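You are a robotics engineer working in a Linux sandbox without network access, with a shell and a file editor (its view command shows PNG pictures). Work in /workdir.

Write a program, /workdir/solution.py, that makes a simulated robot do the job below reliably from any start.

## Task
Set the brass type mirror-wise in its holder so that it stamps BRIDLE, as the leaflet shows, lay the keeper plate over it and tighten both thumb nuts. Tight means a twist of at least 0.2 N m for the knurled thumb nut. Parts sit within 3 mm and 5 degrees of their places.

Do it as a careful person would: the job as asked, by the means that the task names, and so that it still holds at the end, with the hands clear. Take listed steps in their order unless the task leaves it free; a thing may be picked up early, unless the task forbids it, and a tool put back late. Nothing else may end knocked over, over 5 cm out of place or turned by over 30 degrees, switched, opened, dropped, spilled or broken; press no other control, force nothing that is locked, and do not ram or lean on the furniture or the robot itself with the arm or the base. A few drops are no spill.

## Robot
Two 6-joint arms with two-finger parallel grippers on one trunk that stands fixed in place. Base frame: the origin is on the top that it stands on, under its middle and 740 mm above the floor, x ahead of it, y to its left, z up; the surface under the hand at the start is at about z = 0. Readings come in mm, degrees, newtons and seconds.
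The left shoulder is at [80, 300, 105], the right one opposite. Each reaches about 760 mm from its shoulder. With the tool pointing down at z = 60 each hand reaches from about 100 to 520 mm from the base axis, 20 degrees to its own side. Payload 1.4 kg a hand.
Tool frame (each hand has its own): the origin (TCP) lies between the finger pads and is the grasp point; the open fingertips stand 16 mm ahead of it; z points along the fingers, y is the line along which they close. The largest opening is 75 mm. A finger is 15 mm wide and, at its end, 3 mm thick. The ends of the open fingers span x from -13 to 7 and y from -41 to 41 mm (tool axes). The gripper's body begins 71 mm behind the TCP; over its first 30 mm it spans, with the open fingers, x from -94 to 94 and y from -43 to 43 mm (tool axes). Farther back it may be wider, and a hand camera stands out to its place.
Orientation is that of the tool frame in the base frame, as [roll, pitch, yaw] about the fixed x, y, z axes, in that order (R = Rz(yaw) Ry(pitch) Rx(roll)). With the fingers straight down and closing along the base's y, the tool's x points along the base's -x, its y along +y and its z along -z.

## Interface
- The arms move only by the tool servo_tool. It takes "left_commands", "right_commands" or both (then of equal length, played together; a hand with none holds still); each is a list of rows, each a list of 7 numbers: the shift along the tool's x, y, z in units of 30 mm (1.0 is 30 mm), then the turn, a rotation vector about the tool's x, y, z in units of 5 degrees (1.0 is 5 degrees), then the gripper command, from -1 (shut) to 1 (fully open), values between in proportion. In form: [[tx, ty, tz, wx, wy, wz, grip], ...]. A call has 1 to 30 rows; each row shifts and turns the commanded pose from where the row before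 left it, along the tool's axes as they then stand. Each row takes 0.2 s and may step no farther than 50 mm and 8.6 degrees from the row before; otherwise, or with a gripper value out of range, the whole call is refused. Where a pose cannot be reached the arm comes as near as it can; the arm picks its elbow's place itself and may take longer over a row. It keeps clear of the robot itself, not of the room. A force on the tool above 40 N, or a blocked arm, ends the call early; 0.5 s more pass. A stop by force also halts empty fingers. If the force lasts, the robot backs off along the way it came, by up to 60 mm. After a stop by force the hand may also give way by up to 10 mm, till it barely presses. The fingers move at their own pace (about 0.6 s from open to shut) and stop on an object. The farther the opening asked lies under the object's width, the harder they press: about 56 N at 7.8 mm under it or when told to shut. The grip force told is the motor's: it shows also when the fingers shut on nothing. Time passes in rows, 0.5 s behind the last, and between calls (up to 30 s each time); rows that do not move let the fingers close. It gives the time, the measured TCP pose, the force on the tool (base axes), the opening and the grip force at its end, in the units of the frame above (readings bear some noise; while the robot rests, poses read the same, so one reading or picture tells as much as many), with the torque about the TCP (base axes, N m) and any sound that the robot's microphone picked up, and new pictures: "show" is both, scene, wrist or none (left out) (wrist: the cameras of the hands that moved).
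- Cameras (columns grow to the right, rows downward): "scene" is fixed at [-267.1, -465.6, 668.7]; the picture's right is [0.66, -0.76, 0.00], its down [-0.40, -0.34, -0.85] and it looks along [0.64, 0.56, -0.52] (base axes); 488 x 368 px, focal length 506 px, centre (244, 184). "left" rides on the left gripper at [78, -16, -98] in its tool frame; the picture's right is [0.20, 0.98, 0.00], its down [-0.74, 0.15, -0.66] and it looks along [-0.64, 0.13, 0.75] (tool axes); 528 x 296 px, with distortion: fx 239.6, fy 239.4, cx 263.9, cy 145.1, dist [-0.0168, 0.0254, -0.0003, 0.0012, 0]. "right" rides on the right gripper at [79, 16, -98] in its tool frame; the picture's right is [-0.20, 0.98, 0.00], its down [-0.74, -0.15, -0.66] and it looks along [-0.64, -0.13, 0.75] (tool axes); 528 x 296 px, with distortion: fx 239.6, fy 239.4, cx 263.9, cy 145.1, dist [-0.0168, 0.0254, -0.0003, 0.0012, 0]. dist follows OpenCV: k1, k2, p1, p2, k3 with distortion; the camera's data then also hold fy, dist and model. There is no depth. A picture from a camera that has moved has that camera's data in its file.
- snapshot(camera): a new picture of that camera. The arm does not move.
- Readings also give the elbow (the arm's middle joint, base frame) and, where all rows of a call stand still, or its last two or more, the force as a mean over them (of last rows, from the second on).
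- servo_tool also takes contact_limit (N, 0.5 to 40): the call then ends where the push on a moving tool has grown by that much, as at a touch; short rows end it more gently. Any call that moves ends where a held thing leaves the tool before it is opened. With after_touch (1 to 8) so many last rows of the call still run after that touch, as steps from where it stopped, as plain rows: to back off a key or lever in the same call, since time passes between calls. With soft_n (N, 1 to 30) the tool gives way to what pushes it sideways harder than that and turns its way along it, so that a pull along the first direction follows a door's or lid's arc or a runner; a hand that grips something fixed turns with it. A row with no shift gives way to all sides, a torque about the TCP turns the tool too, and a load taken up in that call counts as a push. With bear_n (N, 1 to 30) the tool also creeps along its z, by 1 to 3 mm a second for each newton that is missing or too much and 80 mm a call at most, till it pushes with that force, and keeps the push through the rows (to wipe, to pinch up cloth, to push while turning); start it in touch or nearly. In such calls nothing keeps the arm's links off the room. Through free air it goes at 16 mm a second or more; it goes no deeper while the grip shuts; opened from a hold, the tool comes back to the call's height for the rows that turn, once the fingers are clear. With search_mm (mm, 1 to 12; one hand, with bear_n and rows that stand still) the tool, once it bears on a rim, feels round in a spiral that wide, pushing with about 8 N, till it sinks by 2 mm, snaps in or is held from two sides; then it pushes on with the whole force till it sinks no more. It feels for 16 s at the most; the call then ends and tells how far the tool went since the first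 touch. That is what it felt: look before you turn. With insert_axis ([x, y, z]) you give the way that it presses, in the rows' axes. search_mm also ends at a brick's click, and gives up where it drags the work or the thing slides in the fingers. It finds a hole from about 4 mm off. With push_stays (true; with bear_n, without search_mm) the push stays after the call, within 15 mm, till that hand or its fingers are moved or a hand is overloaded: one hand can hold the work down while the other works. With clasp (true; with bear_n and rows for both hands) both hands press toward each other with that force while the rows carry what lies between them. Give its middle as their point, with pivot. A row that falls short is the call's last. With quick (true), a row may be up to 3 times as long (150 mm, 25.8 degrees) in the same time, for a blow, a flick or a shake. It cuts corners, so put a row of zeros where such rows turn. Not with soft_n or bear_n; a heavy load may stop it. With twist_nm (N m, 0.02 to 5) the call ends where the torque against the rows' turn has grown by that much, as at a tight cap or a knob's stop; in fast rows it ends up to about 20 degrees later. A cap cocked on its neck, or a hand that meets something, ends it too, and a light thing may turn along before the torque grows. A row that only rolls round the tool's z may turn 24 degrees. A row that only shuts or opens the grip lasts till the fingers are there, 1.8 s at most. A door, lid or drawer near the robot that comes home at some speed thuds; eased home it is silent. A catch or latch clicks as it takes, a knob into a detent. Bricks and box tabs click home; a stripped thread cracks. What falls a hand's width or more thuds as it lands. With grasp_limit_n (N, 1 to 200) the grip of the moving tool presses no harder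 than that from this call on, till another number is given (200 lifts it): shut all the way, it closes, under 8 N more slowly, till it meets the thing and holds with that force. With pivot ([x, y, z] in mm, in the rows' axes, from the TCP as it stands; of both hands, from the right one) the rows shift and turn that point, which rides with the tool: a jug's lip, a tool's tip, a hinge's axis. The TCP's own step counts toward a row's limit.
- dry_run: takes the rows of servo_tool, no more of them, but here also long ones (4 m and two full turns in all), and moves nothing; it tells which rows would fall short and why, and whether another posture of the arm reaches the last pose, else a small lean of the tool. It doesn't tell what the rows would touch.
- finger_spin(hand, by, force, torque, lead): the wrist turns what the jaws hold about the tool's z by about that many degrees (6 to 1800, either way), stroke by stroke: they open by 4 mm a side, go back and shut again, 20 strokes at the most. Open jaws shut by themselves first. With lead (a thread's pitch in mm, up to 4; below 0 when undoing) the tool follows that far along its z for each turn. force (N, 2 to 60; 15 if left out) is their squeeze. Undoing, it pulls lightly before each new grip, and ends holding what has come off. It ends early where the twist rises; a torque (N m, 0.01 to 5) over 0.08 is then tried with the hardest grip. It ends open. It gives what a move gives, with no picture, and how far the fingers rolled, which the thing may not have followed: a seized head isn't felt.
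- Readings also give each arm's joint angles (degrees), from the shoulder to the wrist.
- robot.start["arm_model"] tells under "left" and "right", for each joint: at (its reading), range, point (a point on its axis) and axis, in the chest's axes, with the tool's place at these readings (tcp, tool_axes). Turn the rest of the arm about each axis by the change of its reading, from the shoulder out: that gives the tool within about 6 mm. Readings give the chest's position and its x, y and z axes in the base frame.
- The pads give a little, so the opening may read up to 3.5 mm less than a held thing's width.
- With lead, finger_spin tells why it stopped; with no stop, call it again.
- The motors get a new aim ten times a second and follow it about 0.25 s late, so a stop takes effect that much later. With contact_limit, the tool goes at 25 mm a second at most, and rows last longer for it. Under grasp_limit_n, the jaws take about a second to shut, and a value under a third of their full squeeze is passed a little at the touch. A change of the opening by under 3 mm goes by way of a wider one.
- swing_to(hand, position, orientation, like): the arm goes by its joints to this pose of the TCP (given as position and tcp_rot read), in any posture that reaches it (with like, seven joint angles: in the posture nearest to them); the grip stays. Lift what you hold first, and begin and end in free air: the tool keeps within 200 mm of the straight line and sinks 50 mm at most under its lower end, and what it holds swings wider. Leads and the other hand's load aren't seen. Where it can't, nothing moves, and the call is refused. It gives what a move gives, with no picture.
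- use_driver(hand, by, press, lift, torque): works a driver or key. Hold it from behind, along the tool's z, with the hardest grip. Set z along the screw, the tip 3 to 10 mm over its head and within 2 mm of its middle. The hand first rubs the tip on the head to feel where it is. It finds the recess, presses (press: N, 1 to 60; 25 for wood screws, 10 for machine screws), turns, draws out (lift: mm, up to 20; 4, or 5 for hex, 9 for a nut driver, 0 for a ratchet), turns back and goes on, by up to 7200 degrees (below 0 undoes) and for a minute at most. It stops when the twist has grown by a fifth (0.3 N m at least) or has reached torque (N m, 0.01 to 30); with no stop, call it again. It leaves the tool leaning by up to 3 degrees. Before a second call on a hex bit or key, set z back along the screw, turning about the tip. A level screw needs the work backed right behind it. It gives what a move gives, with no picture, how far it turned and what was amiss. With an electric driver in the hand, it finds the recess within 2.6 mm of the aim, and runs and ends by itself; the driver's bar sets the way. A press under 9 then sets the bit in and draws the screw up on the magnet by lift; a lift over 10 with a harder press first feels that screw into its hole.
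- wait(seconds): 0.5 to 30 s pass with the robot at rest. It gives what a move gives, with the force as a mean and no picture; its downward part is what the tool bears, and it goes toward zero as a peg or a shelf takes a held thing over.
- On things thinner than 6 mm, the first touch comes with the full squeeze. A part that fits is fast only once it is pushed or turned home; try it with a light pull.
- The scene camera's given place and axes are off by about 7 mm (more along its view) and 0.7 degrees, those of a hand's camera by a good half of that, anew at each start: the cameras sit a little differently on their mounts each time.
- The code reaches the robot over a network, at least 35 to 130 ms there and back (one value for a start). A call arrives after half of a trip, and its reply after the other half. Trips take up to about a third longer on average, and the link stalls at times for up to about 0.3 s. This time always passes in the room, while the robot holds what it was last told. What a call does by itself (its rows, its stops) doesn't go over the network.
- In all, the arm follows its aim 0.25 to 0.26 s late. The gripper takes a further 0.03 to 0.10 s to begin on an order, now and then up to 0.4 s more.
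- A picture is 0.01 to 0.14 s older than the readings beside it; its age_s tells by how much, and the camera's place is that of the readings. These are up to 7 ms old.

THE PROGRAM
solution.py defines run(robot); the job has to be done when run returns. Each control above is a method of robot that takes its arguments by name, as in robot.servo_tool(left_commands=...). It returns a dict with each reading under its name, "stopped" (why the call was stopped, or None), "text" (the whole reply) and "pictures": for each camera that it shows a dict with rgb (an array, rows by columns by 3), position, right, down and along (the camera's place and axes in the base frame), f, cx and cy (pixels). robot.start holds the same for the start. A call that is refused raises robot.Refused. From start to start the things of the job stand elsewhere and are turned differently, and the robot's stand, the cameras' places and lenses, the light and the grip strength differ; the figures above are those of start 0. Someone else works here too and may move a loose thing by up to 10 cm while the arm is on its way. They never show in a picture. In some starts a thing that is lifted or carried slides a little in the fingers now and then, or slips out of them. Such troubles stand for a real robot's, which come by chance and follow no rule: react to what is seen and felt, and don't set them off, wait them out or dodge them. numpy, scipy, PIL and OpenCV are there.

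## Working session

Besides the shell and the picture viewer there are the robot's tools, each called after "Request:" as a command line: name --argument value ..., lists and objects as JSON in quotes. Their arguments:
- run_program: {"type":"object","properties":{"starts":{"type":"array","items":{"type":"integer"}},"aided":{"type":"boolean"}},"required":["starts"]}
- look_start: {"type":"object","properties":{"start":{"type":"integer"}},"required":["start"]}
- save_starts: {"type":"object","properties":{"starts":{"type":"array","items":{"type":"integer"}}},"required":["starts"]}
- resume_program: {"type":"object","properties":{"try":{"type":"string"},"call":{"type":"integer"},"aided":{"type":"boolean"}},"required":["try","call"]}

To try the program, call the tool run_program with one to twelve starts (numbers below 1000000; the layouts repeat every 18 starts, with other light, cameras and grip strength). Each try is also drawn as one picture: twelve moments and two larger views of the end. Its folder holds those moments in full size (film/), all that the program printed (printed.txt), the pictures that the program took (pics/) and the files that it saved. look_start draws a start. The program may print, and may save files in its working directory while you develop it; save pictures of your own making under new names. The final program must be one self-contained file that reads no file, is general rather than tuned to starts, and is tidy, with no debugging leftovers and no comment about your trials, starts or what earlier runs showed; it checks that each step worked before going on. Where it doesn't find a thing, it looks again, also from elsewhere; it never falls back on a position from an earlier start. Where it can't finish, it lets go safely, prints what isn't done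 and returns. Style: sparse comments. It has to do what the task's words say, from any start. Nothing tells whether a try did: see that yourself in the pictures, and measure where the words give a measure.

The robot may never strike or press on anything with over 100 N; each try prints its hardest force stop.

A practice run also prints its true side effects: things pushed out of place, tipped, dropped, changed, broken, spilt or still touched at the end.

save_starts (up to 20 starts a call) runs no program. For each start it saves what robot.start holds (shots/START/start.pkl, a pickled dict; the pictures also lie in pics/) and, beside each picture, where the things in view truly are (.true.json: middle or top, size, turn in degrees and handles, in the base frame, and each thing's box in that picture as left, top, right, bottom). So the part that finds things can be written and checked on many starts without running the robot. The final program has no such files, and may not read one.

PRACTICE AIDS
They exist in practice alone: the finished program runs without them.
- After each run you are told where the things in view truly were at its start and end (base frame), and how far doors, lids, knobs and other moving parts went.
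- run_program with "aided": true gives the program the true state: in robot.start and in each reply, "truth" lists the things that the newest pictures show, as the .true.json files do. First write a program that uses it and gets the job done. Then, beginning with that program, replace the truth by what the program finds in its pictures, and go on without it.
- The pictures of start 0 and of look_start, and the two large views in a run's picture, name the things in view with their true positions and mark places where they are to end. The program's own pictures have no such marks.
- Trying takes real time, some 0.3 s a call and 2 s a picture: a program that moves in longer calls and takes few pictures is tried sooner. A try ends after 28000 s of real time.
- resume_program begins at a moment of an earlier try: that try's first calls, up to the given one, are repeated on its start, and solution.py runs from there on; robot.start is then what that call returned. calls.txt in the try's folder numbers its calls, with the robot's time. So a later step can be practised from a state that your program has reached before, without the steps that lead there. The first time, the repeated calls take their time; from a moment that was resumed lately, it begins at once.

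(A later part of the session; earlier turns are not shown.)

```bash
cd /workdir; cat src/d_world.py
```

```text
# ---------------------------------------------------------------- what is known of the table

FIT_FLOOR = np.diag(np.array([.25, .25, .35, .4, .4, .4]) ** 2)
WORK_AREA, TRAVEL_HEIGHT = ((90, 620), (-380, 620)), 62.0
SLABS = {
    'plate': (PLATE, BOARD + PLATE_REST, 7, [(-110, -68, -19, 19), (68, 110, -19, 19)],
              [(-110, 110, 32, 44), (-110, 110, -44, -32), (124, 136, -20, 20), (-136, -124, -20, 20), (-50, 50, -5, 5)]),
    'holder': (HOLDER, BOARD, 15, [(-112, -65, -24, 24), (-60, 60, -24, 24), (65, 112, -24, 24)],
               [(-110, 110, 42, 54), (-110, 110, -54, -42), (130, 142, -24, 24), (-142, -130, -24, 24)]),
}
# How a fallen part is sought: its shape, the grid (span, step, rise) and the attitudes tried, and what these leave open.
FALLEN = {
    'block': (PLAIN_BLOCK, (39, 3, 3), attitudes(180, np.arange(0, 180, 22.5)), (2, 2, 2, 9, 9, 9)),
    'nut': (NUT, (60, 3, 4), attitudes(90, (0,)), (2, 2, 2, 9, 9, .1)),
    'plate': (PLATE, (80, 4, 6), attitudes(0, range(-180, 0, 3)), (5, 3, 4, 7, 3, 2)),
}


def resting(shift, angle):
    return np.array([shift, shift, .3, .2, .2, angle])


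class Thing:
    """While an arm holds it, its pose is in that arm's tool frame."""

    def __init__(self, name, shape, where, slot):
        self.name, self.shape, self.pose, self.slot = name, shape, where, slot
        self.hand, self.seen, self.misses = None, -1, 0
        self.kind, self.title = ('block', f'the {name} block') if name in LETTERS else (name, f'the {name}')
        self.small = norm(shape.hi - shape.lo) < 100

    def where(self):
        return self.hand.tool @ self.pose if self.hand else self.pose

    def centre(self):
        return carry(self.where(), self.shape.centre)


class World:
    def __init__(self):
        self.arms, self.things, self.cov = [], [], np.zeros((0, 0))
        self.hints, self.vacated, self.glimpses, self.lost, self.fallen = [], [], {}, {}, False
        self.pictures, self.last_eye = 0, np.zeros(3)

    def extend(self, doubt):
        n = len(self.cov)
        self.cov = np.pad(self.cov, (0, len(doubt)))
        slot = np.arange(n, n + len(doubt))
        self.cov[slot, slot] = doubt ** 2
        return slot

    def add(self, name, shape, where, doubt):
        self.things.append(Thing(name, shape, where, self.extend(doubt)))
        return self.things[-1]

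    def all(self, name):
        return [thing for thing in self.things if thing.name == name]

    def get(self, name):
        return next(iter(self.all(name)), None)

    def sure(self, name):
        return [thing for thing in self.all(name) if not thing.misses]

    def forget(self, thing):
        self.things.remove(thing)
        if thing.slot[-1] == len(self.cov) - 1:
            self.cov = self.cov[:-6, :-6]

    def lose(self, thing):
        self.lost[thing.kind] = thing.centre()
        self.vacated.append(thing.centre())
        self.forget(thing)

    def miss(self, thing):
        thing.misses += 1
        self.vacated.append(thing.centre())
        if thing.misses > 1 and thing.small:
            self.lose(thing)

    def standing(self):
        return [thing for thing in self.things if not thing.hand and not thing.misses]

    def collides(self, shape, where, skip=None):
        points = carry(where, shape.points)
        return (points[:, 2] < self.ground(points) - 4).mean() > .1 or any(
            other.shape.distance(carry(inv(other.pose), points)).min() < -3 for other in self.standing() if other is not skip)

    def ceiling(self):
        """The height at which the fingers pass over everything; what has fallen may have landed on something."""
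        tops = [thing.centre()[2] + 26 for thing in self.things if thing.small and not thing.hand]
        return max(TRAVEL_HEIGHT + 35 * self.fallen, 0, *tops)

    def inland(self, spots):
        """How far spots lie inside the edge of the work board, to which the holder is fixed."""
        return (BOARD_SIZE - np.abs(carry(inv(self.get('holder').pose), spots)[..., :2] - BOARD_CENTRE)).min(-1)

    def ground(self, spots):
        return BOARD * (self.inland(spots) > 0)

    def hint(self, kind, spot):
        if all(norm(spot - other) > 25 for _, other in self.hints):
            self.hints.append((kind, spot))

    def adopt(self, thing):
        """A newly found thing takes the place of the hints at it and of its former self."""
        self.hints = [hint for hint in self.hints if thing.shape.distance(carry(inv(thing.pose), [hint[1]]))[0] > 18]
        alike = self.all(thing.name)
        if len(alike) > (2 if thing.name in ('nut', 'block') else 1):
            former = max(alike[:-1], key=lambda other: (other.misses, -other.seen))
            for rider in self.riders(former):
                self.relocate(rider, thing.pose @ inv(former.pose) @ rider.pose, resting(2, 1))
            self.forget(former)

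    def riders(self, thing):
        return [other for other in self.things if thing.name == 'holder' and other.name != 'holder' and not other.hand
                and (np.abs(carry(inv(thing.pose), other.centre())[:2]) < thing.shape.hi[:2]).all()]

    def loosen(self, thing, doubt):
        slopes = np.zeros((len(self.cov), 6))
        for each in [thing] + self.riders(thing):
            slopes[each.slot] = adjoint(pose(thing.pose[:3, 3] - each.pose[:3, 3]))
        self.cov += slopes * np.square(doubt) @ slopes.T

    def relocate(self, thing, where, doubt, hand=None):
        self.cov[thing.slot, :] = self.cov[:, thing.slot] = 0
        self.cov[thing.slot, thing.slot] = np.square(doubt)
        thing.pose, thing.hand, thing.misses = where, hand, 0

    def travelled(self, arm, angle):
        """The local play of an arm is forgotten as its joints move."""
        kept, slot = np.exp(-angle / 25), arm.slot[PLAY]
        change = np.zeros(len(arm.slot))
        change[PLAY] = (kept - 1) * arm.model.errors[PLAY]
        arm.model = arm.model.changed(change)
        self.cov[slot, :] *= kept
        self.cov[:, slot] *= kept
        self.cov[slot, slot] += (1 - kept ** 2) * ARM_DOUBT[PLAY] ** 2

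    def expect(self, arm, thing, slopes):
        """A thing's pose in the camera and its slopes over the state; without a thing, the hand's own."""
        H = np.zeros((6, len(self.cov)))
        if thing is None or thing.hand:
            M = inv(arm.model.mount) @ (thing.pose if thing else np.eye(4))
            H[:, arm.slot[MOUNT]] = -adjoint(inv(M))
        else:
            M = inv(arm.camera) @ thing.pose
            H[:, arm.slot] = -adjoint(inv(M)) @ slopes
        if thing:
            H[:, thing.slot] = np.kron(np.eye(2), thing.pose[:3, :3].T)
        return M, H

    def absorb(self, arm, thing, fit, slopes, floor=FIT_FLOOR):
        noise, total = 2 * np.eye(6) + fit.A @ floor @ fit.A.T, np.zeros(len(self.cov))
        for _ in range(2):
            M, H = self.expect(arm, thing, slopes)
            H = fit.A @ H
            gain = np.linalg.solve(H @ self.cov @ H.T + noise, H @ self.cov).T
            step = gain @ (fit.b - fit.A @ twist_of(inv(fit.M) @ M) + H @ total) - total
            total += step
            for each in self.arms:
                each.model = each.model.changed(step[each.slot])
            for each in self.things:
                d = step[each.slot]
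                each.pose = pose(each.pose[:3, 3] + d[:3], turn(d[3:]) @ each.pose[:3, :3])
        self.cov -= gain @ H @ self.cov
        self.cov = (self.cov + self.cov.T) / 2


class Sighting:
    """One picture taken in: known things are followed, and what they leave unexplained is searched."""

    def __init__(self, world, arm, picture):
        self.world, self.arm, self.view, self.colour = world, arm, View(picture), {}
        self.slopes = arm.model.camera_slopes(arm.q)
        world.pictures, world.last_eye = world.pictures + 1, arm.camera[:3, 3]
        if arm.finger_fits < 3 and arm.opening > 35 and not arm.held:
            self.fit_fingers()
        self.view.mask = self.view.hand_mask(arm.model.mount, arm.opening, 3 if arm.finger_fits else 20)
        for thing in sorted(world.things, key=self.rank):
            if thing.hand in (None, arm):
                self.follow(thing)
        for name in SLABS:
            if not world.sure(name):
                self.find_slab(name)
        if world.get('holder') and not world.sure('leaflet'):
            self.find_leaflet()
        self.searched = bool(world.get('holder') and world.get('leaflet'))
        if self.searched:
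            world.hints = [hint for hint in world.hints if not arm.in_sight(arm.camera, hint[1][None], self.view.mask, 360)]
            self.find_blocks()
            self.find_nuts()
        self.camera = arm.camera
        arm.sightings += any(thing.seen == world.pictures for thing in world.things)

    def rank(self, thing):
        return not thing.hand, thing.name != 'holder', thing.name == 'leaflet', norm(thing.centre() - self.arm.camera[:3, 3])

    def relative(self, thing):
        return self.world.expect(self.arm, thing, self.slopes)[0]

    def blockers(self, thing):
        return [(other.shape, self.relative(other)) for other in self.world.things
                if other is not thing and other.name != 'leaflet' and other.hand in (None, self.arm)
                and not other.misses and self.may_hide(other, thing, self.arm.camera[:3, 3])]

    def fit(self, thing, slack=(0,) * 6):
        M, H = self.world.expect(self.arm, thing, self.slopes)
        cov = H @ self.world.cov @ H.T + (H[:, thing.slot] * np.square(slack)) @ H[:, thing.slot].T + FIT_FLOOR
        return Fit(self.view, thing.shape, M, cov, self.blockers(thing)).best()

    @staticmethod
    def may_hide(near, far, eye):
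        a, b = near.centre() - eye, far.centre() - eye
        size_a, size_b = (norm(thing.shape.hi - thing.shape.lo) / 2 for thing in (near, far))
        return norm(a) - size_a < norm(b) + size_b and norm(a / norm(a) - b / norm(b)) < size_a / norm(a) + size_b / norm(b)

    def accept(self, thing, fit):
        self.world.absorb(self.arm, thing, fit, self.slopes)
        thing.seen, thing.misses = self.world.pictures, 0

    def fit_fingers(self):
        M, H = self.world.expect(self.arm, None, self.slopes)
        cov, view = H @ self.world.cov @ H.T, self.view
        plain, view.image = view.image, np.log(view.image) / 2
        fit = Fit(view, finger_shape(self.arm.opening), M, cov).best(3)
        view.image, view.tensors = plain, {}
        if fit.support > .6:
            self.world.absorb(self.arm, None, fit, self.slopes, FIT_FLOOR / 2)
            self.arm.finger_fits += 1

    def exposure(self, thing):
        """The share of a thing that should be in sight."""
        points = carry(self.relative(thing), thing.shape.points)
        seen = self.view.sees(points, self.view.mask) & (norm(points, axis=1) < (380 if thing.small else 480))
        for shape, N in self.blockers(thing):
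            seen &= ~shape.hides(carry(inv(N), points), inv(N)[:3, 3], 0)
        return seen.mean()

    def credible(self, thing, fit, new=False):
        if fit.count < 25 or fit.support < (.62 if new else .55 if thing.small else .45):
            return False
        if thing.name == 'nut' and not thing.hand:
            return self.nut_colours(fit.M, .5 if new else .85)
        if thing.name in LETTERS and not thing.hand:
            scores = read_letter(self.view, fit.M)
            if not scores:
                return not new
            rival = max(score for (letter, _), score in scores.items() if letter != thing.name)
            return scores[thing.name, 0] > (max(.78, rival + .08) if new else max(.5, rival - .05))
        return True

    def follow(self, thing):
        exposure = self.exposure(thing)
        if exposure < (.12 if not thing.small else .2 if thing.hand else .35):
            return
        fit = self.fit(thing)
        if not self.credible(thing, fit) or fit.support < .7 and thing.small:
            slack = (5, 1, 5, 1.5, 12, 1.5) if thing.hand else resting(6, 10 if thing.small else 2)
            wider = self.fit(thing, slack)
            if wider.support > max(fit.support + .1, .5 if thing.hand else .6) and self.credible(thing, wider):
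                self.world.loosen(thing, slack)
                fit = wider
        if self.credible(thing, fit):
            self.accept(thing, fit)
        elif not (thing.hand or self.world.fallen):
            if exposure > .75 and norm(fit.prior[:3, 3]) < 300 if thing.small else exposure > .4:
                self.world.miss(thing)

    def try_new(self, name, shape, where, doubt):
        """Adds a thing if the picture bears it out."""
        thing = self.world.add(name, shape, where, doubt)
        fit = self.fit(thing)
        if self.credible(thing, fit, True) and not (thing.small and self.world.collides(shape, where, thing)):
            self.accept(thing, fit)
            self.world.adopt(thing)
            return thing
        self.world.forget(thing)

    def covered(self, things, margin):
        mask = self.view.mask.copy()
        for thing in things:
            if thing.hand in (None, self.arm) and not thing.misses:
                mask |= self.view.silhouette(thing.shape, self.relative(thing))
        return grown(mask, margin) > 0

    def find_slab(self, name):
        shape, foot, height, inside, outside = SLABS[name]
        known = self.covered(self.world.things, 2)
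        score, where = find_slab(self.view, self.arm.camera, known, foot + height, inside, outside, range(-180, 0, 4))
        moved = name == 'plate' and self.world.get('rests')
        found = score > .72 and not moved and self.try_new(name, shape, raised(where, -height), resting(12, 4))
        if found and name == 'plate':
            self.world.add('rests', RESTS, raised(found.pose, -PLATE_REST), resting(3, 1))
        if not found and score > self.world.glimpses.get(name, (.45,))[0]:
            self.world.glimpses[name] = score, where

    def find_leaflet(self):
        for end in (1, -1):
            def mirrored(patches):
                return [(*sorted((end * x0, end * x1)), y0, y1) for x0, x1, y0, y1 in patches]
            score, corner = find_slab(self.view, self.arm.camera, self.view.mask, BOARD + 2,
                                      mirrored([(-30, -4, 3, 14), (-130, -60, 3, 14), (-110, -50, 70, 100)]),
                                      mirrored([(-110, 0, -18, -4), (8, 34, -4, 10)]), range(-130, -49, 4))
            if score > .8:
                where = raised(corner, -1) @ pose((-210 * end, 0, 0), rot('x', LEAFLET_LEAN))
                behind_holder = abs((inv(self.world.get('holder').pose) @ where)[0, 3]) < 70
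                if behind_holder and self.try_new('leaflet', LEAFLET, where, np.array([8, 8, .5, .3, .5, 3])):
                    return

    def on_level(self, uv, height):
        way = self.arm.camera[:3, :3] @ self.view.ray(uv)
        return self.arm.camera[:3, 3] + way * (height - self.arm.camera[2, 3]) / min(way[2], -1e-3)

    def spots(self, mask, height):
        """Blobs of a mask: each with its spot at that height over the ground and its size in square millimetres."""
        for blob, area, centre in blobs(mask, 30):
            spot = self.on_level(centre, self.world.ground(self.on_level(centre, BOARD + height)) + height)
            distance = norm(spot - self.arm.camera[:3, 3])
            if distance < 430 and all(lo < v < hi for v, (lo, hi) in zip(spot, WORK_AREA)):
                yield blob, spot, area * (distance / self.view.f[0]) ** 2 / norm(self.view.ray(centre)) ** 3

    def find_blocks(self):
        holder = self.world.get('holder')
        known = self.covered([thing for thing in self.world.things if thing.kind in ('block', 'leaflet')], 3)
        self.colour['block'] = self.view.brass & ~known
        brass = cv2.morphologyEx(self.colour['block'].astype(np.uint8), cv2.MORPH_CLOSE, np.ones((5, 5)))
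        for _, spot, size in self.spots(brass, 15):
            if size < 150 or self.find_upright(raised(pose(spot), -15)):
                continue
            higher = self.on_level(self.view.project(carry(inv(self.arm.camera), spot)), spot[2] + POCKET_FLOOR + 8)
            in_pocket = (np.abs(carry(inv(holder.pose), higher)[:2]) < (65, 22)).all()
            if not (in_pocket and self.find_upright(raised(pose(higher), -23))):
                self.world.hint('block', spot)

    def find_upright(self, where, doubt=resting(2, 5), **limits):
        camera = self.arm.camera
        for score, letter, M in find_letter(self.view, inv(camera) @ where, **limits)[:2]:
            former = self.world.get(letter)
            if score > .65 and not (former and (former.hand or former.seen == self.world.pictures)):
                if self.try_new(letter, BLOCKS[letter], camera @ M, doubt):
                    return True
        return False

    def nut_colours(self, M, darker_than):
        uv = self.view.project(carry(M, ring(0, 11.5, 8.5, 16)[:, :3]))[None]
        return np.mean((sample(self.view.shade, uv) < darker_than) & (sample(self.view.grey.astype(np.uint8), uv) > 0)) > .7

    def find_nuts(self):
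        small = self.covered([thing for thing in self.world.things if thing.small or thing.name == 'leaflet'], 0)
        self.colour['nut'], self.colour['plate'] = self.view.grey & (self.view.shade < .85) & ~small, self.view.grey
        dark = (self.view.grey & (self.view.shade < .45) & ~self.covered(self.world.things, 4)).astype(np.uint8)
        for blob, spot, size in self.spots(cv2.morphologyEx(dark, cv2.MORPH_OPEN, np.ones((3, 3))), 7):
            if 120 < size < 1000 and len(self.world.sure('nut')) < 2:
                around = grown(blob.astype(np.uint8), 8) > grown(blob.astype(np.uint8), 4)
                found = self.try_new('nut', NUT, flat(*spot[:2], spot[2] - 7, 0), resting(4, .1))
                if not found and self.view.wood[around].mean() > .5:
                    self.world.hint('nut', spot)

    def share_of(self, kind, points):
        """How much of the picture round each point has the colour of such a part."""
        uv = self.view.project(carry(inv(self.camera), points))
        return sample(cv2.GaussianBlur(self.colour[kind].astype(np.float32), (0, 0), 7 if kind == 'nut' else 12), uv[None])[0]

    def salvage(self, earlier, kind, spot):
        """Searches this picture and an earlier one for a part that may lie any way up and on anything."""
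        world, both, (shape, (span, step, rise), turns, doubt) = self.world, (earlier, self), FALLEN[kind]
        centres = grid(*(np.arange(c - span, c + span, step) for c in spot[:2]), np.arange(5, 72, rise))
        shares = np.min([each.share_of(kind, centres) for each in both], 0)
        likeliest = np.argsort(-shares)[:2000 if kind == 'block' else 15000]
        centres = centres[likeliest[shares[likeliest] > (.6 if kind == 'nut' else .08)]]
        if not len(centres):
            return
        blockers = [(thing.shape, thing.pose) for thing in world.standing() if norm(thing.centre() - spot) < 200]
        stereo, options = Stereo([each.view for each in both], [each.camera for each in both], shape, blockers, doubt), []
        for support, where in stereo.candidates(centres, turns):
            match = np.mean([brass_match(each.view, inv(each.camera) @ where, each.colour[kind]) for each in both]
                            ) if kind == 'block' else 1
            if support > .62 and match > .45 and not world.collides(shape, where):
                options.append((support + match / 2, where))
        if not options:
            return
        where, doubt = max(options, key=lambda option: option[0])[1], np.array([2, 2, 1.5, 1.5, 1.5, 2])
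        if kind == 'nut' and tilt(where) < 15:
            where = flat(*(carry(where, shape.centre) - shape.centre), 0)
        if kind == 'block' and tilt(where) < 15:
            self.find_upright(where, doubt, span=3, yaws=(0, 180))
        else:
            world.adopt(world.add(kind, shape, where, doubt))
```

```bash
cd /workdir; cat src/e_arm.py
```

```text
# ---------------------------------------------------------------- arms

SIDE_WALL, UNSEEN_BEYOND = 690.0, 460.0
RANDOM = np.random.default_rng(1)


class Arm:
    def __init__(self, robot, world, side):
        self.robot, self.world, self.side, self.name = robot, world, side, 'left' if side > 0 else 'right'
        self.slot, self.grip, self.held = world.extend(ARM_DOUBT), 1.0, None
        self.finger_fits = self.sightings = self.width = 0
        world.arms.append(self)
        picture = robot.start['pictures'][self.name]
        u, _, v = np.linalg.svd(np.array([picture['right'], picture['down'], picture['along']]).T)
        reading = self.reading_in(robot.start)
        self.lens, self.q = Lens(picture), inverse(reading, side)
        self.model = Calibration(side, inv(reading) @ pose(picture['position'], u @ v), np.zeros(len(ARM_DOUBT)))
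        self.read(robot.start)
        self.aim = self.reading

    def reading_in(self, reply):
        roll, pitch, yaw = reply[self.name + '_tcp_rot']
        return pose(reply[self.name + '_position'], rot('z', yaw) @ rot('y', pitch) @ rot('x', roll))

    def read(self, reply):
        self.reading = self.reading_in(reply)
        self.opening, self.force = reply[self.name + '_gripper_width'], np.array(reply[self.name + '_contact_force'])
        self.moment = np.array(reply[self.name + '_moment'])
        q = inverse(self.reading, self.side)
        if q is not None:
            self.world.travelled(self, np.abs(q - self.q).max())
            self.q = q

    @property
    def tool(self):
        return self.model.tool(self.q)

    @property
    def camera(self):
        return self.model.camera(self.q)

    # ---- room to move

    def outline(self, T, opening, load):
        points = hand_points(round(opening))
        return carry(T, points if load is None else np.r_[points, load])

    @property
    def load(self):
        return carry(self.held.pose, self.held.shape.points) if self.held else None

    def lowest(self, T):
        return self.outline(T, self.opening, self.load)[:, 2].min()

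    @property
    def other(self):
        return next(arm for arm in self.world.arms if arm is not self)

    def clearance(self, q, opening, load=None, skip=(), other_q=Q_PARK):
        """Least distance, up to 20, of the fingers and their load from everything known; the arm's bulk counts wider."""
        fine, balls = self.outline(self.model.tool(q), opening, load), self.balls(q)
        points, radii = np.r_[fine, balls[:, :3]], np.r_[np.zeros(len(fine)), balls[:, 3] + 5]
        far = np.r_[self.other.balls(other_q), [(*self.other.model.tool(other_q)[:3, 3], 60)]]
        gaps = [20, (balls[:, 2] - balls[:, 3]).min() - BOARD - 5, (SIDE_WALL - np.abs(points[:, 1]) - radii).min(),
                (norm(balls[:, None, :3] - far[:, :3], axis=2) - balls[:, 3:] - far[:, 3]).min() - 30,
                (POLE.distance(points[::-1][:len(balls) + 40]) - radii[::-1][:len(balls) + 40]).min() - 10, self.own_gap(q, opening)]
        if not self.world.get('leaflet'):
            gaps.append((UNSEEN_BEYOND + .45 * points[:, 2] - points[:, 0] - radii).min())
        low = points[:, 2] - radii < 110
        obstacles = [(thing.shape, thing.pose) for thing in self.world.things if not thing.hand and thing not in skip]
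        obstacles += [(UNKNOWN, flat(*spot[:2], 0, 0)) for _, spot in self.world.hints]
        for shape, where in obstacles:
            near = low & (norm(points - where[:3, 3], axis=1) - radii < norm(shape.hi) + 20) | (shape is LEAFLET)
            if near.any():
                gaps.append((shape.distance(carry(inv(where), points[near])) - radii[near]).min() - 6 * (shape is LEAFLET))
        return min(gaps)

    def balls(self, q):
        balls = arm_balls(q + self.model.offsets(q), self.side)
        return np.c_[carry(self.model.base, balls[:, :3]), balls[:, 3]]

    def own_gap(self, q, opening):
        """How far the hand keeps from its own arm's plinth and upper link, beyond what the robot demands."""
        elbow, _, T = links(q, self.side)
        base = arm_base(self.side)
        if norm(T[:2, 3] - base[:2]) > 330:
            return 20
        fingers, balls = carry(T, hand_points(round(opening))), arm_balls(q, self.side)[8:]
        points, radii = np.r_[fingers, balls[:, :3]], np.r_[np.zeros(len(fingers)), balls[:, 3]]
        shoulder = base + rot('z', -self.side * q[0])[:, 0] * SHOULDER
        return (np.minimum(PLINTH.distance(points - base) - 20, segment_distance(points, shoulder, elbow) - 55) - radii).min()

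    def above(self, T, load):
        return raised(T, max(0, self.world.ceiling() + 2 - self.outline(T, 20, load)[:, 2].min()))

    def can_work(self, T, opening, load, skip, room=2.5, margin=5.0):
        """Whether the hand can come straight down to T."""
        top, hand = self.above(T, load), self.outline(T, opening, None)
        if (hand[:, 2] < self.world.ground(hand) + 2).any():
            return False
        for height in (0, top[2, 3] - T[2, 3], 18):
            q = self.model.joints(raised(T, height), margin)
            if q is None or self.clearance(q, opening, load, skip) < room:
                return False
        return True

    def route(self, goal):
        """Joint steps to the goal, bowed upward or aside as far as it takes to pass over everything."""
        floor = min(self.world.ceiling() - 6, self.lowest(self.tool) - 1, self.lowest(self.model.tool(goal)) - 1)
        gap = functools.partial(self.clearance, opening=self.opening, load=self.load, other_q=self.other.q)
        room = min(6, gap(self.q) - 1, gap(goal) - 1)
        bows = [(0, -lift, fold, 0, 0, 0) for lift, fold in ((0, 0), (3, 0), (6, 0), (10, 4), (18, 14), (28, 26))]
        for bow in bows + list(RANDOM.normal((0, -15, 10, 0, 0, 0), (15, 12, 15, 15, 15, 5), (25, 6))):
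            s = np.linspace(0, 1, 3 + int(np.abs(goal - self.q).max() / 5))[1:, None]
            path = self.q + s * (goal - self.q) + np.sin(np.pi * s) * bow
            if all(in_range(q, 1) and in_range(q + self.model.offsets(q), 0) and self.lowest(self.model.tool(q)) > floor for q in path[:-1]):
                if all(gap(q) > room for q in path[:-1]):
                    return path
        return None

    # ---- moving

    def play(self, poses, rest=0, start=None, **options):
        """Leads the hand through poses, as the readings have them, from where it is. Tells why it was stopped."""
        poses = [self.reading if start is None else start, *poses]
        steps = [twist_of(inv(a) @ b) for a, b in zip(poses, poses[1:])] + [np.zeros(6)] * rest
        rows = [[*map(float, step / (30, 30, 30, 5, 5, 5)), float(self.grip)] for step in steps]
        self.aim = poses[-1]
        for first in range(0, len(rows), 30):
            last = first + 30 >= len(rows)
            wanted = {name: value for name, value in options.items() if last or name != 'show'}
            if self.call(**{self.name + '_commands': rows[first:first + 30]}, **wanted):
                self.aim = self.reading
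                return self.reply['stopped']
        return None

    def call(self, **arguments):
        try:
            self.reply = self.robot.servo_tool(**arguments)
        except self.robot.Refused as refusal:
            raise Setback(f'a move was refused: {refusal}')
        for arm in self.world.arms:
            arm.read(self.reply)
        if self.held and self.opening < self.width - 8:
            thing, self.held = self.held, None
            self.world.lose(thing)
            self.world.fallen = True
            self.set_opening(self.width + 8)
            raise Setback(f'{thing.title} slipped out of the hand')
        return self.reply['stopped']

    def poses_along(self, path, stride=36.0, swing=7.0):
        """Poses at even steps along a path of joints."""
        path = np.r_[[self.q], path]
        poses = [forward(q, self.side) for q in path]
        steps = np.array([twist_of(inv(a) @ b) for a, b in zip(poses, poses[1:])])
        length = np.r_[0, np.cumsum(np.maximum(norm(steps[:, :3], axis=1) / stride, norm(steps[:, 3:], axis=1) / swing) + 1e-6)]
        marks = np.linspace(0, length[-1], 1 + int(np.ceil(length[-1])))[1:]
        return [forward(q, self.side) for q in np.array([np.interp(marks, length, joint) for joint in path.T]).T]

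    def travel(self, goal):
        self.rise()
        for _ in range(3):
            path = self.route(goal)
            if path is None:
                raise Setback(f'the {self.name} arm has no free way')
            stopped = self.play(self.poses_along(path), 1)
            if stopped and 'left the tool' not in stopped:
                raise Setback(f'the {self.name} arm was stopped on its way')
            if np.abs(self.q - goal).max() < 5:
                return

    def line(self, start, T, stride):
        """Read poses that lead the true tool straight to T."""
        q = self.model.joints(T, 0.5)
        if q is None:
            raise Setback(f'the {self.name} arm cannot reach')
        d = twist_of(inv(start) @ forward(q, self.side))
        n = int(np.ceil(max(norm(d[:3]) / stride, norm(d[3:]) / min(8.5, 3 + stride / 2), 1e-3)))
        return [start @ twist(d * (i + 1) / n) for i in range(n)]

    def move(self, T, stride=20.0, **options):
        return self.play(self.line(self.reading, T, stride), **options)

    def press(self, targets, stride=3.0, **options):
        """Leads the aim on from where it was left; the soft joints turn what the hand lags behind into force."""
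        poses = [self.aim]
        for T in targets:
            poses += self.line(poses[-1], T, stride)
        return self.play(poses[1:], start=self.aim, **options)

    def ease(self, share=.65):
        self.play([self.aim @ twist(share * twist_of(inv(self.aim) @ self.reading))], 1, self.aim)

    def error(self, T):
        """What the true tool lacks to T, in the base's axes."""
        return np.r_[T[:3, 3] - self.tool[:3, 3], turn_of(T @ inv(self.tool))]

    def settle(self, T, shift, angle, tries=5):
        """The joints stick, so the hand is nudged until it is near enough."""
        for _ in range(tries):
            error = self.error(T)
            if norm(error[:2]) < shift and abs(error[2]) < 1.5 * shift and norm(error[3:]) < angle:
                return True
            self.move(T)
        return False

    def lower(self, T, limit=22):
        """Comes down to T, and tells whether nothing was in the way."""
        if norm(self.error(T)[:2]) > 8 and not self.settle(raised(T, -self.error(T)[2]), 8, 5, 2):
            raise Setback(f'the {self.name} hand does not get to where it should come down')
        for _ in range(3):
            before = self.tool[2, 3]
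            if not self.move(T, 5, contact_limit=limit):
                return True
            if before - self.tool[2, 3] < 2:
                break
        return self.error(T)[2] > -3

    def rise(self):
        for _ in range(4):
            missing = self.world.ceiling() - self.lowest(self.tool)
            if missing < 4:
                return
            for lift in (missing + 2, missing / 2):
                if self.model.joints(raised(self.tool, lift), 1) is not None:
                    self.move(raised(self.tool, lift))
                    break
            else:
                self.play(self.poses_along([self.q - (0, min(missing / 6 + 1, 8), 0, 0, 0, 0)], 15))

    def set_opening(self, opening, rest=3, **options):
        """Without rest, the fingers get there during the next move."""
        self.grip, self.opening = np.clip(opening / 37.5 - 1, -1, 1), opening
        return self.play([], rest, self.aim, **options)

    def parked(self):
        return np.abs(self.q - Q_PARK).max() < 8

    def park(self):
        if not self.parked():
            self.travel(Q_PARK)

    # ---- looking

    def look(self):
        self.play([], 1, self.aim, show='wrist')
        return Sighting(self.world, self, self.reply['pictures'][self.name])

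    def in_sight(self, camera, points, mask, reach, facing=UP):
        away = camera[:3, 3] - points
        distance = norm(away, axis=1)
        return self.lens.sees(carry(inv(camera), points), mask, 18) & (distance < reach) & (away @ facing > .58 * distance)

    def viewpoint(self, points, reach, facing=UP):
        """Joints from which the camera sees the most of these points, with the number seen."""
        mask, found = self.lens.hand_mask(self.model.mount, self.opening, 16), []
        height = self.world.ceiling() + (0 if self.sightings > 2 else 25)
        for target in points[RANDOM.integers(len(points), size=700)]:
            azimuth = np.degrees(np.arctan2(*(target - arm_base(self.side))[1::-1]))
            lean, roll, spin, across, up, far = RANDOM.uniform((-15, -35, -110, -.6, -.45, .55), (40, 35, 110, .6, .1, .95))
            R = rot('z', azimuth) @ rot('y', -lean) @ rot('x', roll) @ rot('z', spin) @ DOWN
            ray = np.array([across, up, 1])
            T = pose(target - R @ carry(self.model.mount, ray / norm(ray) * far * reach), R)
            q = self.model.joints(T, 5)
            if q is not None and self.lowest(T) > height:
                seen = self.in_sight(T @ self.model.mount, points, mask, reach, facing).sum()
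                novelty = min(1, .5 + norm(carry(T, self.model.mount[:3, 3]) - self.world.last_eye) / 220)
                found.append((seen * novelty * (1 - np.abs(q - self.q).max() / 900), seen, q))
        for _, seen, q in sorted(found, key=lambda entry: -entry[0])[:60]:
            if seen and self.clearance(q, self.opening, self.load) > 10:
                return seen, q
        return 0, None
```

```bash
cd /workdir; cat src/f_job.py
```

```text
# ---------------------------------------------------------------- finding things

class Scout:
    def __init__(self, robot):
        self.world = World()
        self.arms = [Arm(robot, self.world, side) for side in (1, -1)]
        self.cells = grid(np.arange(120, 590, 25), np.arange(-340, 600, 25), (BOARD + 15,))
        self.unseen, self.bare = np.ones(len(self.cells), bool), np.zeros(len(self.cells), bool)
        for arm in self.arms:
            Sighting(self.world, arm, robot.start['pictures'][arm.name])

    def use(self, arm):
        for other in self.arms:
            if other is not arm:
                other.park()
        return arm

    def look(self, arm):
        sighting = arm.look()
        view = sighting.view
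        if sighting.searched:
            seen = arm.in_sight(arm.camera, self.cells, grown(view.mask, 12), 350)
            patch = self.cells[:, None] + np.r_[ring(0, -15, 28, 8)[:, :3], [(0, 0, -15)]]
            wood = sample(view.wood.astype(np.uint8), view.project(carry(inv(arm.camera), patch)))
            self.unseen &= ~seen
            self.bare |= seen & wood.all(1)
        return sighting

    def look_at(self, points, reach, facing=UP, arms=None):
        """Takes a picture of as many of the points as one arm can see."""
        options = [(*arm.viewpoint(points, reach, facing), arm) for arm in arms or self.arms]
        seen, q, arm = max(options, key=lambda option: option[0] * (1 if option[2].parked() else 1.3))
        if not seen:
            return None
        self.use(arm).travel(q)
        return self.look(arm)

    def find_slab(self, name, guess):
        for attempt in range(10):
            if self.world.sure(name):
                return self.world.get(name)
            where = shifted(guess, RANDOM.normal(0, (8 * attempt, 15 * attempt, 0)))
            if attempt % 2:
                _, where = self.world.glimpses.pop(name, (0, where))
            self.world.glimpses.pop(name, None)
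            self.look_at(carry(where, grid(np.linspace(-140, 140, 9), (-50, 0, 50), (0,))), 380)
        raise Setback(f'the {name} was not found')

    def find_plate(self):
        former = self.world.get('plate')
        return self.find_slab('plate', former.where() if former else self.world.get('holder').pose @ flat(0, -110, 0, 0))

    def find_leaflet(self):
        for attempt in range(8):
            if self.world.sure('leaflet'):
                return
            end = self.world.get('holder').pose @ flat(210 if attempt % 2 else -210, 0, 0, 0)
            self.look_at(carry(end, grid(np.linspace(-120, 120, 7), (100, 140, 200), (0,))), 430)
        raise Setback('the leaflet was not found')

    def search(self, what, found, last_resort=lambda: False):
        """Looks at the hints and at what is unseen of the table, and then over all of it again."""
        visited = []
        for _ in range(40):
            if found():
                return
            while self.world.vacated:
                self.unseen |= norm((self.cells - self.world.vacated.pop())[:, :2], axis=1) < 125
            self.unseen &= LEAFLET.distance(carry(inv(self.world.get('leaflet').pose), self.cells)) > 15
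            hints = [spot for _, spot in self.world.hints if sum(norm(spot - other) < 30 for other in visited) < 2]
            if hints and self.unseen.mean() < .25:
                visited.append(hints[0])
                self.look_at(hints[0] + grid((-22, 22), (-22, 22), (-12, 18)), 260)
            elif self.unseen.sum() < 5 or not self.look_at(self.cells[self.unseen], 340):
                if not last_resort():
                    self.unseen[:] = True
                visited = []
        raise Setback(f'{what} was not found')

    def survey(self):
        for arm in self.arms:
            arm.set_opening(0)
        self.find_slab('holder', flat(420, 110, BOARD, -90))
        self.find_leaflet()
        self.find_plate()
        self.search('the board', lambda: self.unseen.mean() < .2)


# ---------------------------------------------------------------- handling things

LEANS = (0, 10, -10, 20, -20, 30, -30, 40, -40)
SLOTS = dict(zip(WORD, (51.3, 31.1, 10.9, -9.3, -29.5, -50.6)))


class Grasp:
    """The tool's pose on a part: fingers round its upright axis, leaning about the line along which they close."""

    def __init__(self, yaw, lean, width, depth, cost=0):
        R = rot('z', yaw) @ rot('y', lean) @ DOWN
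        T = pose(-R @ (0, 0, 10), R)
        self.pose = raised(T, depth - carry(T, hand_points(20))[:, 2].min())
        self.width, self.cost = width, abs(lean) + cost


def grasps_of(thing):
    if thing.name == 'plate':
        grasps = [Grasp(yaw, lean, 46, 3) for yaw in (0, 180) for lean in LEANS[:5]]
    elif thing.name == 'nut':
        grasps = [Grasp(yaw, lean, 26, 3) for yaw in range(0, 360, 30) for lean in LEANS]
    else:
        grasps = [Grasp(yaw, lean, 22, 14.5) for yaw in (0, 180) for lean in LEANS]
        grasps += [Grasp(yaw, lean, 20, 12.5, 5) for yaw in (90, 270) for lean in LEANS]
    return sorted(grasps, key=lambda grasp: grasp.cost)


def righting_grasps(block):
    """Grasps of a lying block that lean toward its head, each with how it rests when the hand leans the other way."""
    up, floor = block.pose[2, :3], carry(block.pose, block.shape.points)[:, 2].min()
    tilt = np.degrees(np.arccos(np.clip(up[2], -1, 1)))
    yaws, width = ((0, 180), 22) if abs(up[0]) > .7 else ((90, 270), 20)
    for (lean, back), yaw, sign in itertools.product(((38, 40), (33, 40), (38, 33), (27, 40)), yaws, (1, -1)):
        grasp = Grasp(yaw, sign * (tilt - lean), width, 0)
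        grasp.pose[:3, 3] = (0, 0, 21.5 if width == 22 else 17) - grasp.pose[:3, :3] @ (0, 0, 10)
        if abs((block.pose @ grasp.pose)[2, 2] + np.cos(np.radians(lean))) < .05:
            lowest = carry(block.pose @ grasp.pose, hand_points(width + 18))[:, 2].min()
            grasp.pose[:3, 3] += up * max(0, floor + 3 - lowest)
            rest = pose(R=turn(-sign * (tilt - lean - back) * grasp.pose[:3, 1]))
            yield grasp, raised(rest, -carry(rest, block.shape.points)[:, 2].min())


class Handler(Scout):
    def can_take(self, arm, thing, where, grasp, **limits):
        return arm.can_work(where @ grasp.pose, grasp.width + 18, None, [thing], **limits)

    def can_set(self, arm, thing, where, grip, width, final, **limits):
        """Whether the hand, holding the thing by grip, can set it down there and let go."""
        T, load = where @ grip, carry(inv(grip), thing.shape.points)
        if not final:
            return arm.can_work(T, width + 14, load, [thing], room=limits.pop('room', 8), **limits)
        top = arm.above(T, load)
        joints = [arm.model.joints(each, limits.get('margin', 5)) for each in (T, top)]
        return all(q is not None for q in joints) and all(
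            arm.clearance(joints[0], opening, None, [thing] + [self.world.get('holder')] * (thing.name == 'plate'))
            > limits.get('room', 1) for opening in (width, width + 8))

    def final_grasps(self, thing, places):
        return [(arm, grasp) for grasp in grasps_of(thing) for arm in self.arms
                if any(self.can_set(arm, thing, place, grasp.pose, grasp.width, True) for place in places)]

    def free_spots(self, thing, arms):
        """Spots on the bare board, the handiest for these arms first."""
        spots = self.cells[self.bare & (self.world.inland(self.cells) > 45)]
        for other in self.world.things:
            if other is not thing:
                spots = spots[other.shape.distance(carry(inv(other.where()), spots)) > 45]
        for _, hint in self.world.hints:
            spots = spots[norm(spots - hint, axis=1) > 60]
        reaches = np.array([norm(spots - arm_base(arm.side), axis=1) for arm in arms])
        return spots[np.argsort(np.abs(reaches - 330).max(0) + .25 * norm(spots - thing.centre(), axis=1))]

    def resting_place(self, thing, arm, grip, width, rest=np.eye(4)):
        for spot, yaw in itertools.product(self.free_spots(thing, [arm])[:60:3], range(0, 360, 30)):
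            where = flat(*spot[:2], BOARD, yaw) @ rest
            if self.can_set(arm, thing, where, grip, width, False, room=4, margin=8):
                return where
        return None

    def waypoints(self, thing, source, finals):
        """Poses on the board from which the thing can be taken to its place, with the cost of that grasp."""
        for spot in self.free_spots(thing, [source, finals[0][0]])[:12]:
            for yaw in range(0, 360, 30) if thing.name != 'nut' else (0,):
                where = flat(*spot[:2], BOARD, yaw)
                cost = next((grasp.cost for arm, grasp in finals[:24]
                             if self.can_take(arm, thing, where, grasp, room=6, margin=12)), None)
                if cost is not None:
                    yield cost, where

    def best_waypoint(self, thing, arm, grip, width, finals):
        options = []
        for cost, where in self.waypoints(thing, arm, finals):
            for yaw in range(0, 360, 30) if thing.name == 'nut' else (0,):
                if self.can_set(arm, thing, where @ flat(0, 0, 0, yaw), grip, width, False, margin=8):
                    options.append((cost, where @ flat(0, 0, 0, yaw)))
                    break
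            if options and (options[-1][0] <= finals[0][1].cost or len(options) > 8):
                break
        return min(options, key=lambda option: option[0])[1] if options else None

    def choose_grasp(self, thing, places):
        finals = self.final_grasps(thing, places)
        if not finals:
            raise Setback(f'no hand can reach the place of {thing.title}')
        for arm, grasp in finals:
            if self.can_take(arm, thing, thing.pose, grasp):
                return arm, grasp
        options = [(arm, grasp) for grasp in grasps_of(thing) for arm in self.arms]
        for room in (5, 2.5, 1):
            for arm, grasp in options:
                if self.can_take(arm, thing, thing.pose, grasp, room=room):
                    if self.best_waypoint(thing, arm, grasp.pose, grasp.width, finals) is not None:
                        return arm, grasp
        raise Setback(f'no hand can take {thing.title}')

    def hover(self, arm, T):
        q = arm.model.joints(arm.above(T, arm.load), 1)
        if q is None:
            raise Setback(f'the {arm.name} arm cannot reach')
        self.use(arm).travel(q)
        self.look(arm)

    def pick(self, thing, arm, grasp):
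        """Takes a thing up; tells whether it was still as the grasp was planned."""
        self.use(arm).rise()
        arm.set_opening(grasp.width + 18, 0)
        self.hover(arm, thing.pose @ grasp.pose)
        if thing.seen != self.world.pictures:
            self.world.miss(thing)
        if thing.misses or not self.can_take(arm, thing, thing.pose, grasp, room=.5, margin=2):
            return False
        T = thing.pose @ grasp.pose
        arm.settle(arm.above(T, None), 2.5, 2)
        if not arm.lower(raised(T, 5)):
            raise Setback(f'something was in the way of {thing.title}')
        arm.settle(T, 1.2, 1.5)
        in_hand = inv(arm.tool) @ thing.pose
        arm.set_opening(0, 4)
        if abs(arm.opening - grasp.width + 1.5) > 3.5:
            self.world.loosen(thing, resting(8, 15))
            arm.set_opening(grasp.width + 18)
            raise Setback(f'{thing.title} was not caught')
        self.world.relocate(thing, self.squared(in_hand, grasp), (1.5, .4, 1.5, .8, 2, .8), arm)
        arm.held, arm.width = thing, grasp.width
        arm.rise()
        return True

    @staticmethod
    def squared(in_hand, grasp):
        """The jaws centre a thing and turn it square to them."""
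        planned = inv(grasp.pose)
        slip = turn_of(in_hand @ grasp.pose)[1]
        return pose((in_hand[0, 3], planned[1, 3], in_hand[2, 3]), rot('y', slip) @ planned[:3, :3])

    def release(self, arm, where, doubt, gap=14):
        thing, arm.held = arm.held, None
        self.world.relocate(thing, where, doubt)
        arm.set_opening(arm.width + gap)
        arm.rise()

    def set_aside(self, arm, where):
        thing = arm.held
        self.hover(arm, where @ inv(thing.pose))
        if not self.can_set(arm, thing, where, inv(thing.pose), arm.width, False, room=1, margin=1):
            raise Setback(f'something was in the way of setting {thing.title} down')
        T = where @ inv(thing.pose)
        arm.lower(raised(T, 6))
        arm.settle(raised(T, 4), 3, 1.2)
        arm.lower(raised(arm.tool, carry(where, thing.shape.points)[:, 2].min() - arm.lowest(arm.tool) - 2), 14)
        arm.ease()
        now = thing.where()
        self.release(arm, flat(*now[:2, 3], where[2, 3], heading(now)), resting(2, 3))
        if where[2, 2] < .999:
            self.world.lose(thing)

    def put_down(self, arm):
        thing, grip = arm.held, inv(arm.held.pose)
        rests = [self.world.get('rests').pose @ flat(0, 0, PLATE_REST, yaw) for yaw in (0, 180)] * (thing.name == 'plate')
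        where = next((where for where in rests if self.can_set(arm, thing, where, grip, arm.width, False, room=-2)), None)
        where = self.resting_place(thing, arm, grip, arm.width) if where is None else where
        if where is None:
            raise Setback(f'there is no room to set {thing.title} down')
        self.set_aside(arm, where)

    def stand_up(self):
        """Rolls a lying block back toward its foot; tells whether there was one."""
        if not self.world.sure('block'):
            return False
        block = max(self.world.sure('block'), key=lambda other: other.seen)
        arms = sorted(self.arms, key=lambda arm: norm(block.centre() - arm_base(arm.side)))
        for room, (grasp, rest), arm in itertools.product((4, 1.5), list(righting_grasps(block)), arms):
            if self.can_take(arm, block, block.pose, grasp, room=room):
                where = self.resting_place(block, arm, grasp.pose, grasp.width, rest)
                if where is not None:
                    if self.pick(block, arm, grasp):
                        self.set_aside(arm, where)
                        if block in self.world.things:
                            self.world.lose(block)
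                    return True
        raise Setback('no hand can take the block that lies on its side')

    def fetch(self, locate, places):
        """Gets a thing into a hand that can set it at one of the places, by way of the board if need be."""
        for _ in range(8):
            thing = locate()
            if not thing.hand and not self.pick(thing, *self.choose_grasp(thing, places())):
                continue
            arm = thing.hand
            for place in places():
                if self.can_set(arm, thing, place, inv(thing.pose), arm.width, True, room=-.5, margin=2):
                    return arm, place
            where = self.best_waypoint(thing, arm, inv(thing.pose), arm.width, self.final_grasps(thing, places()))
            if where is None:
                raise Setback(f'there is no room to set {thing.title} down')
            self.set_aside(arm, where)
        raise Setback(f'{thing.title} could not be brought to its place')
```

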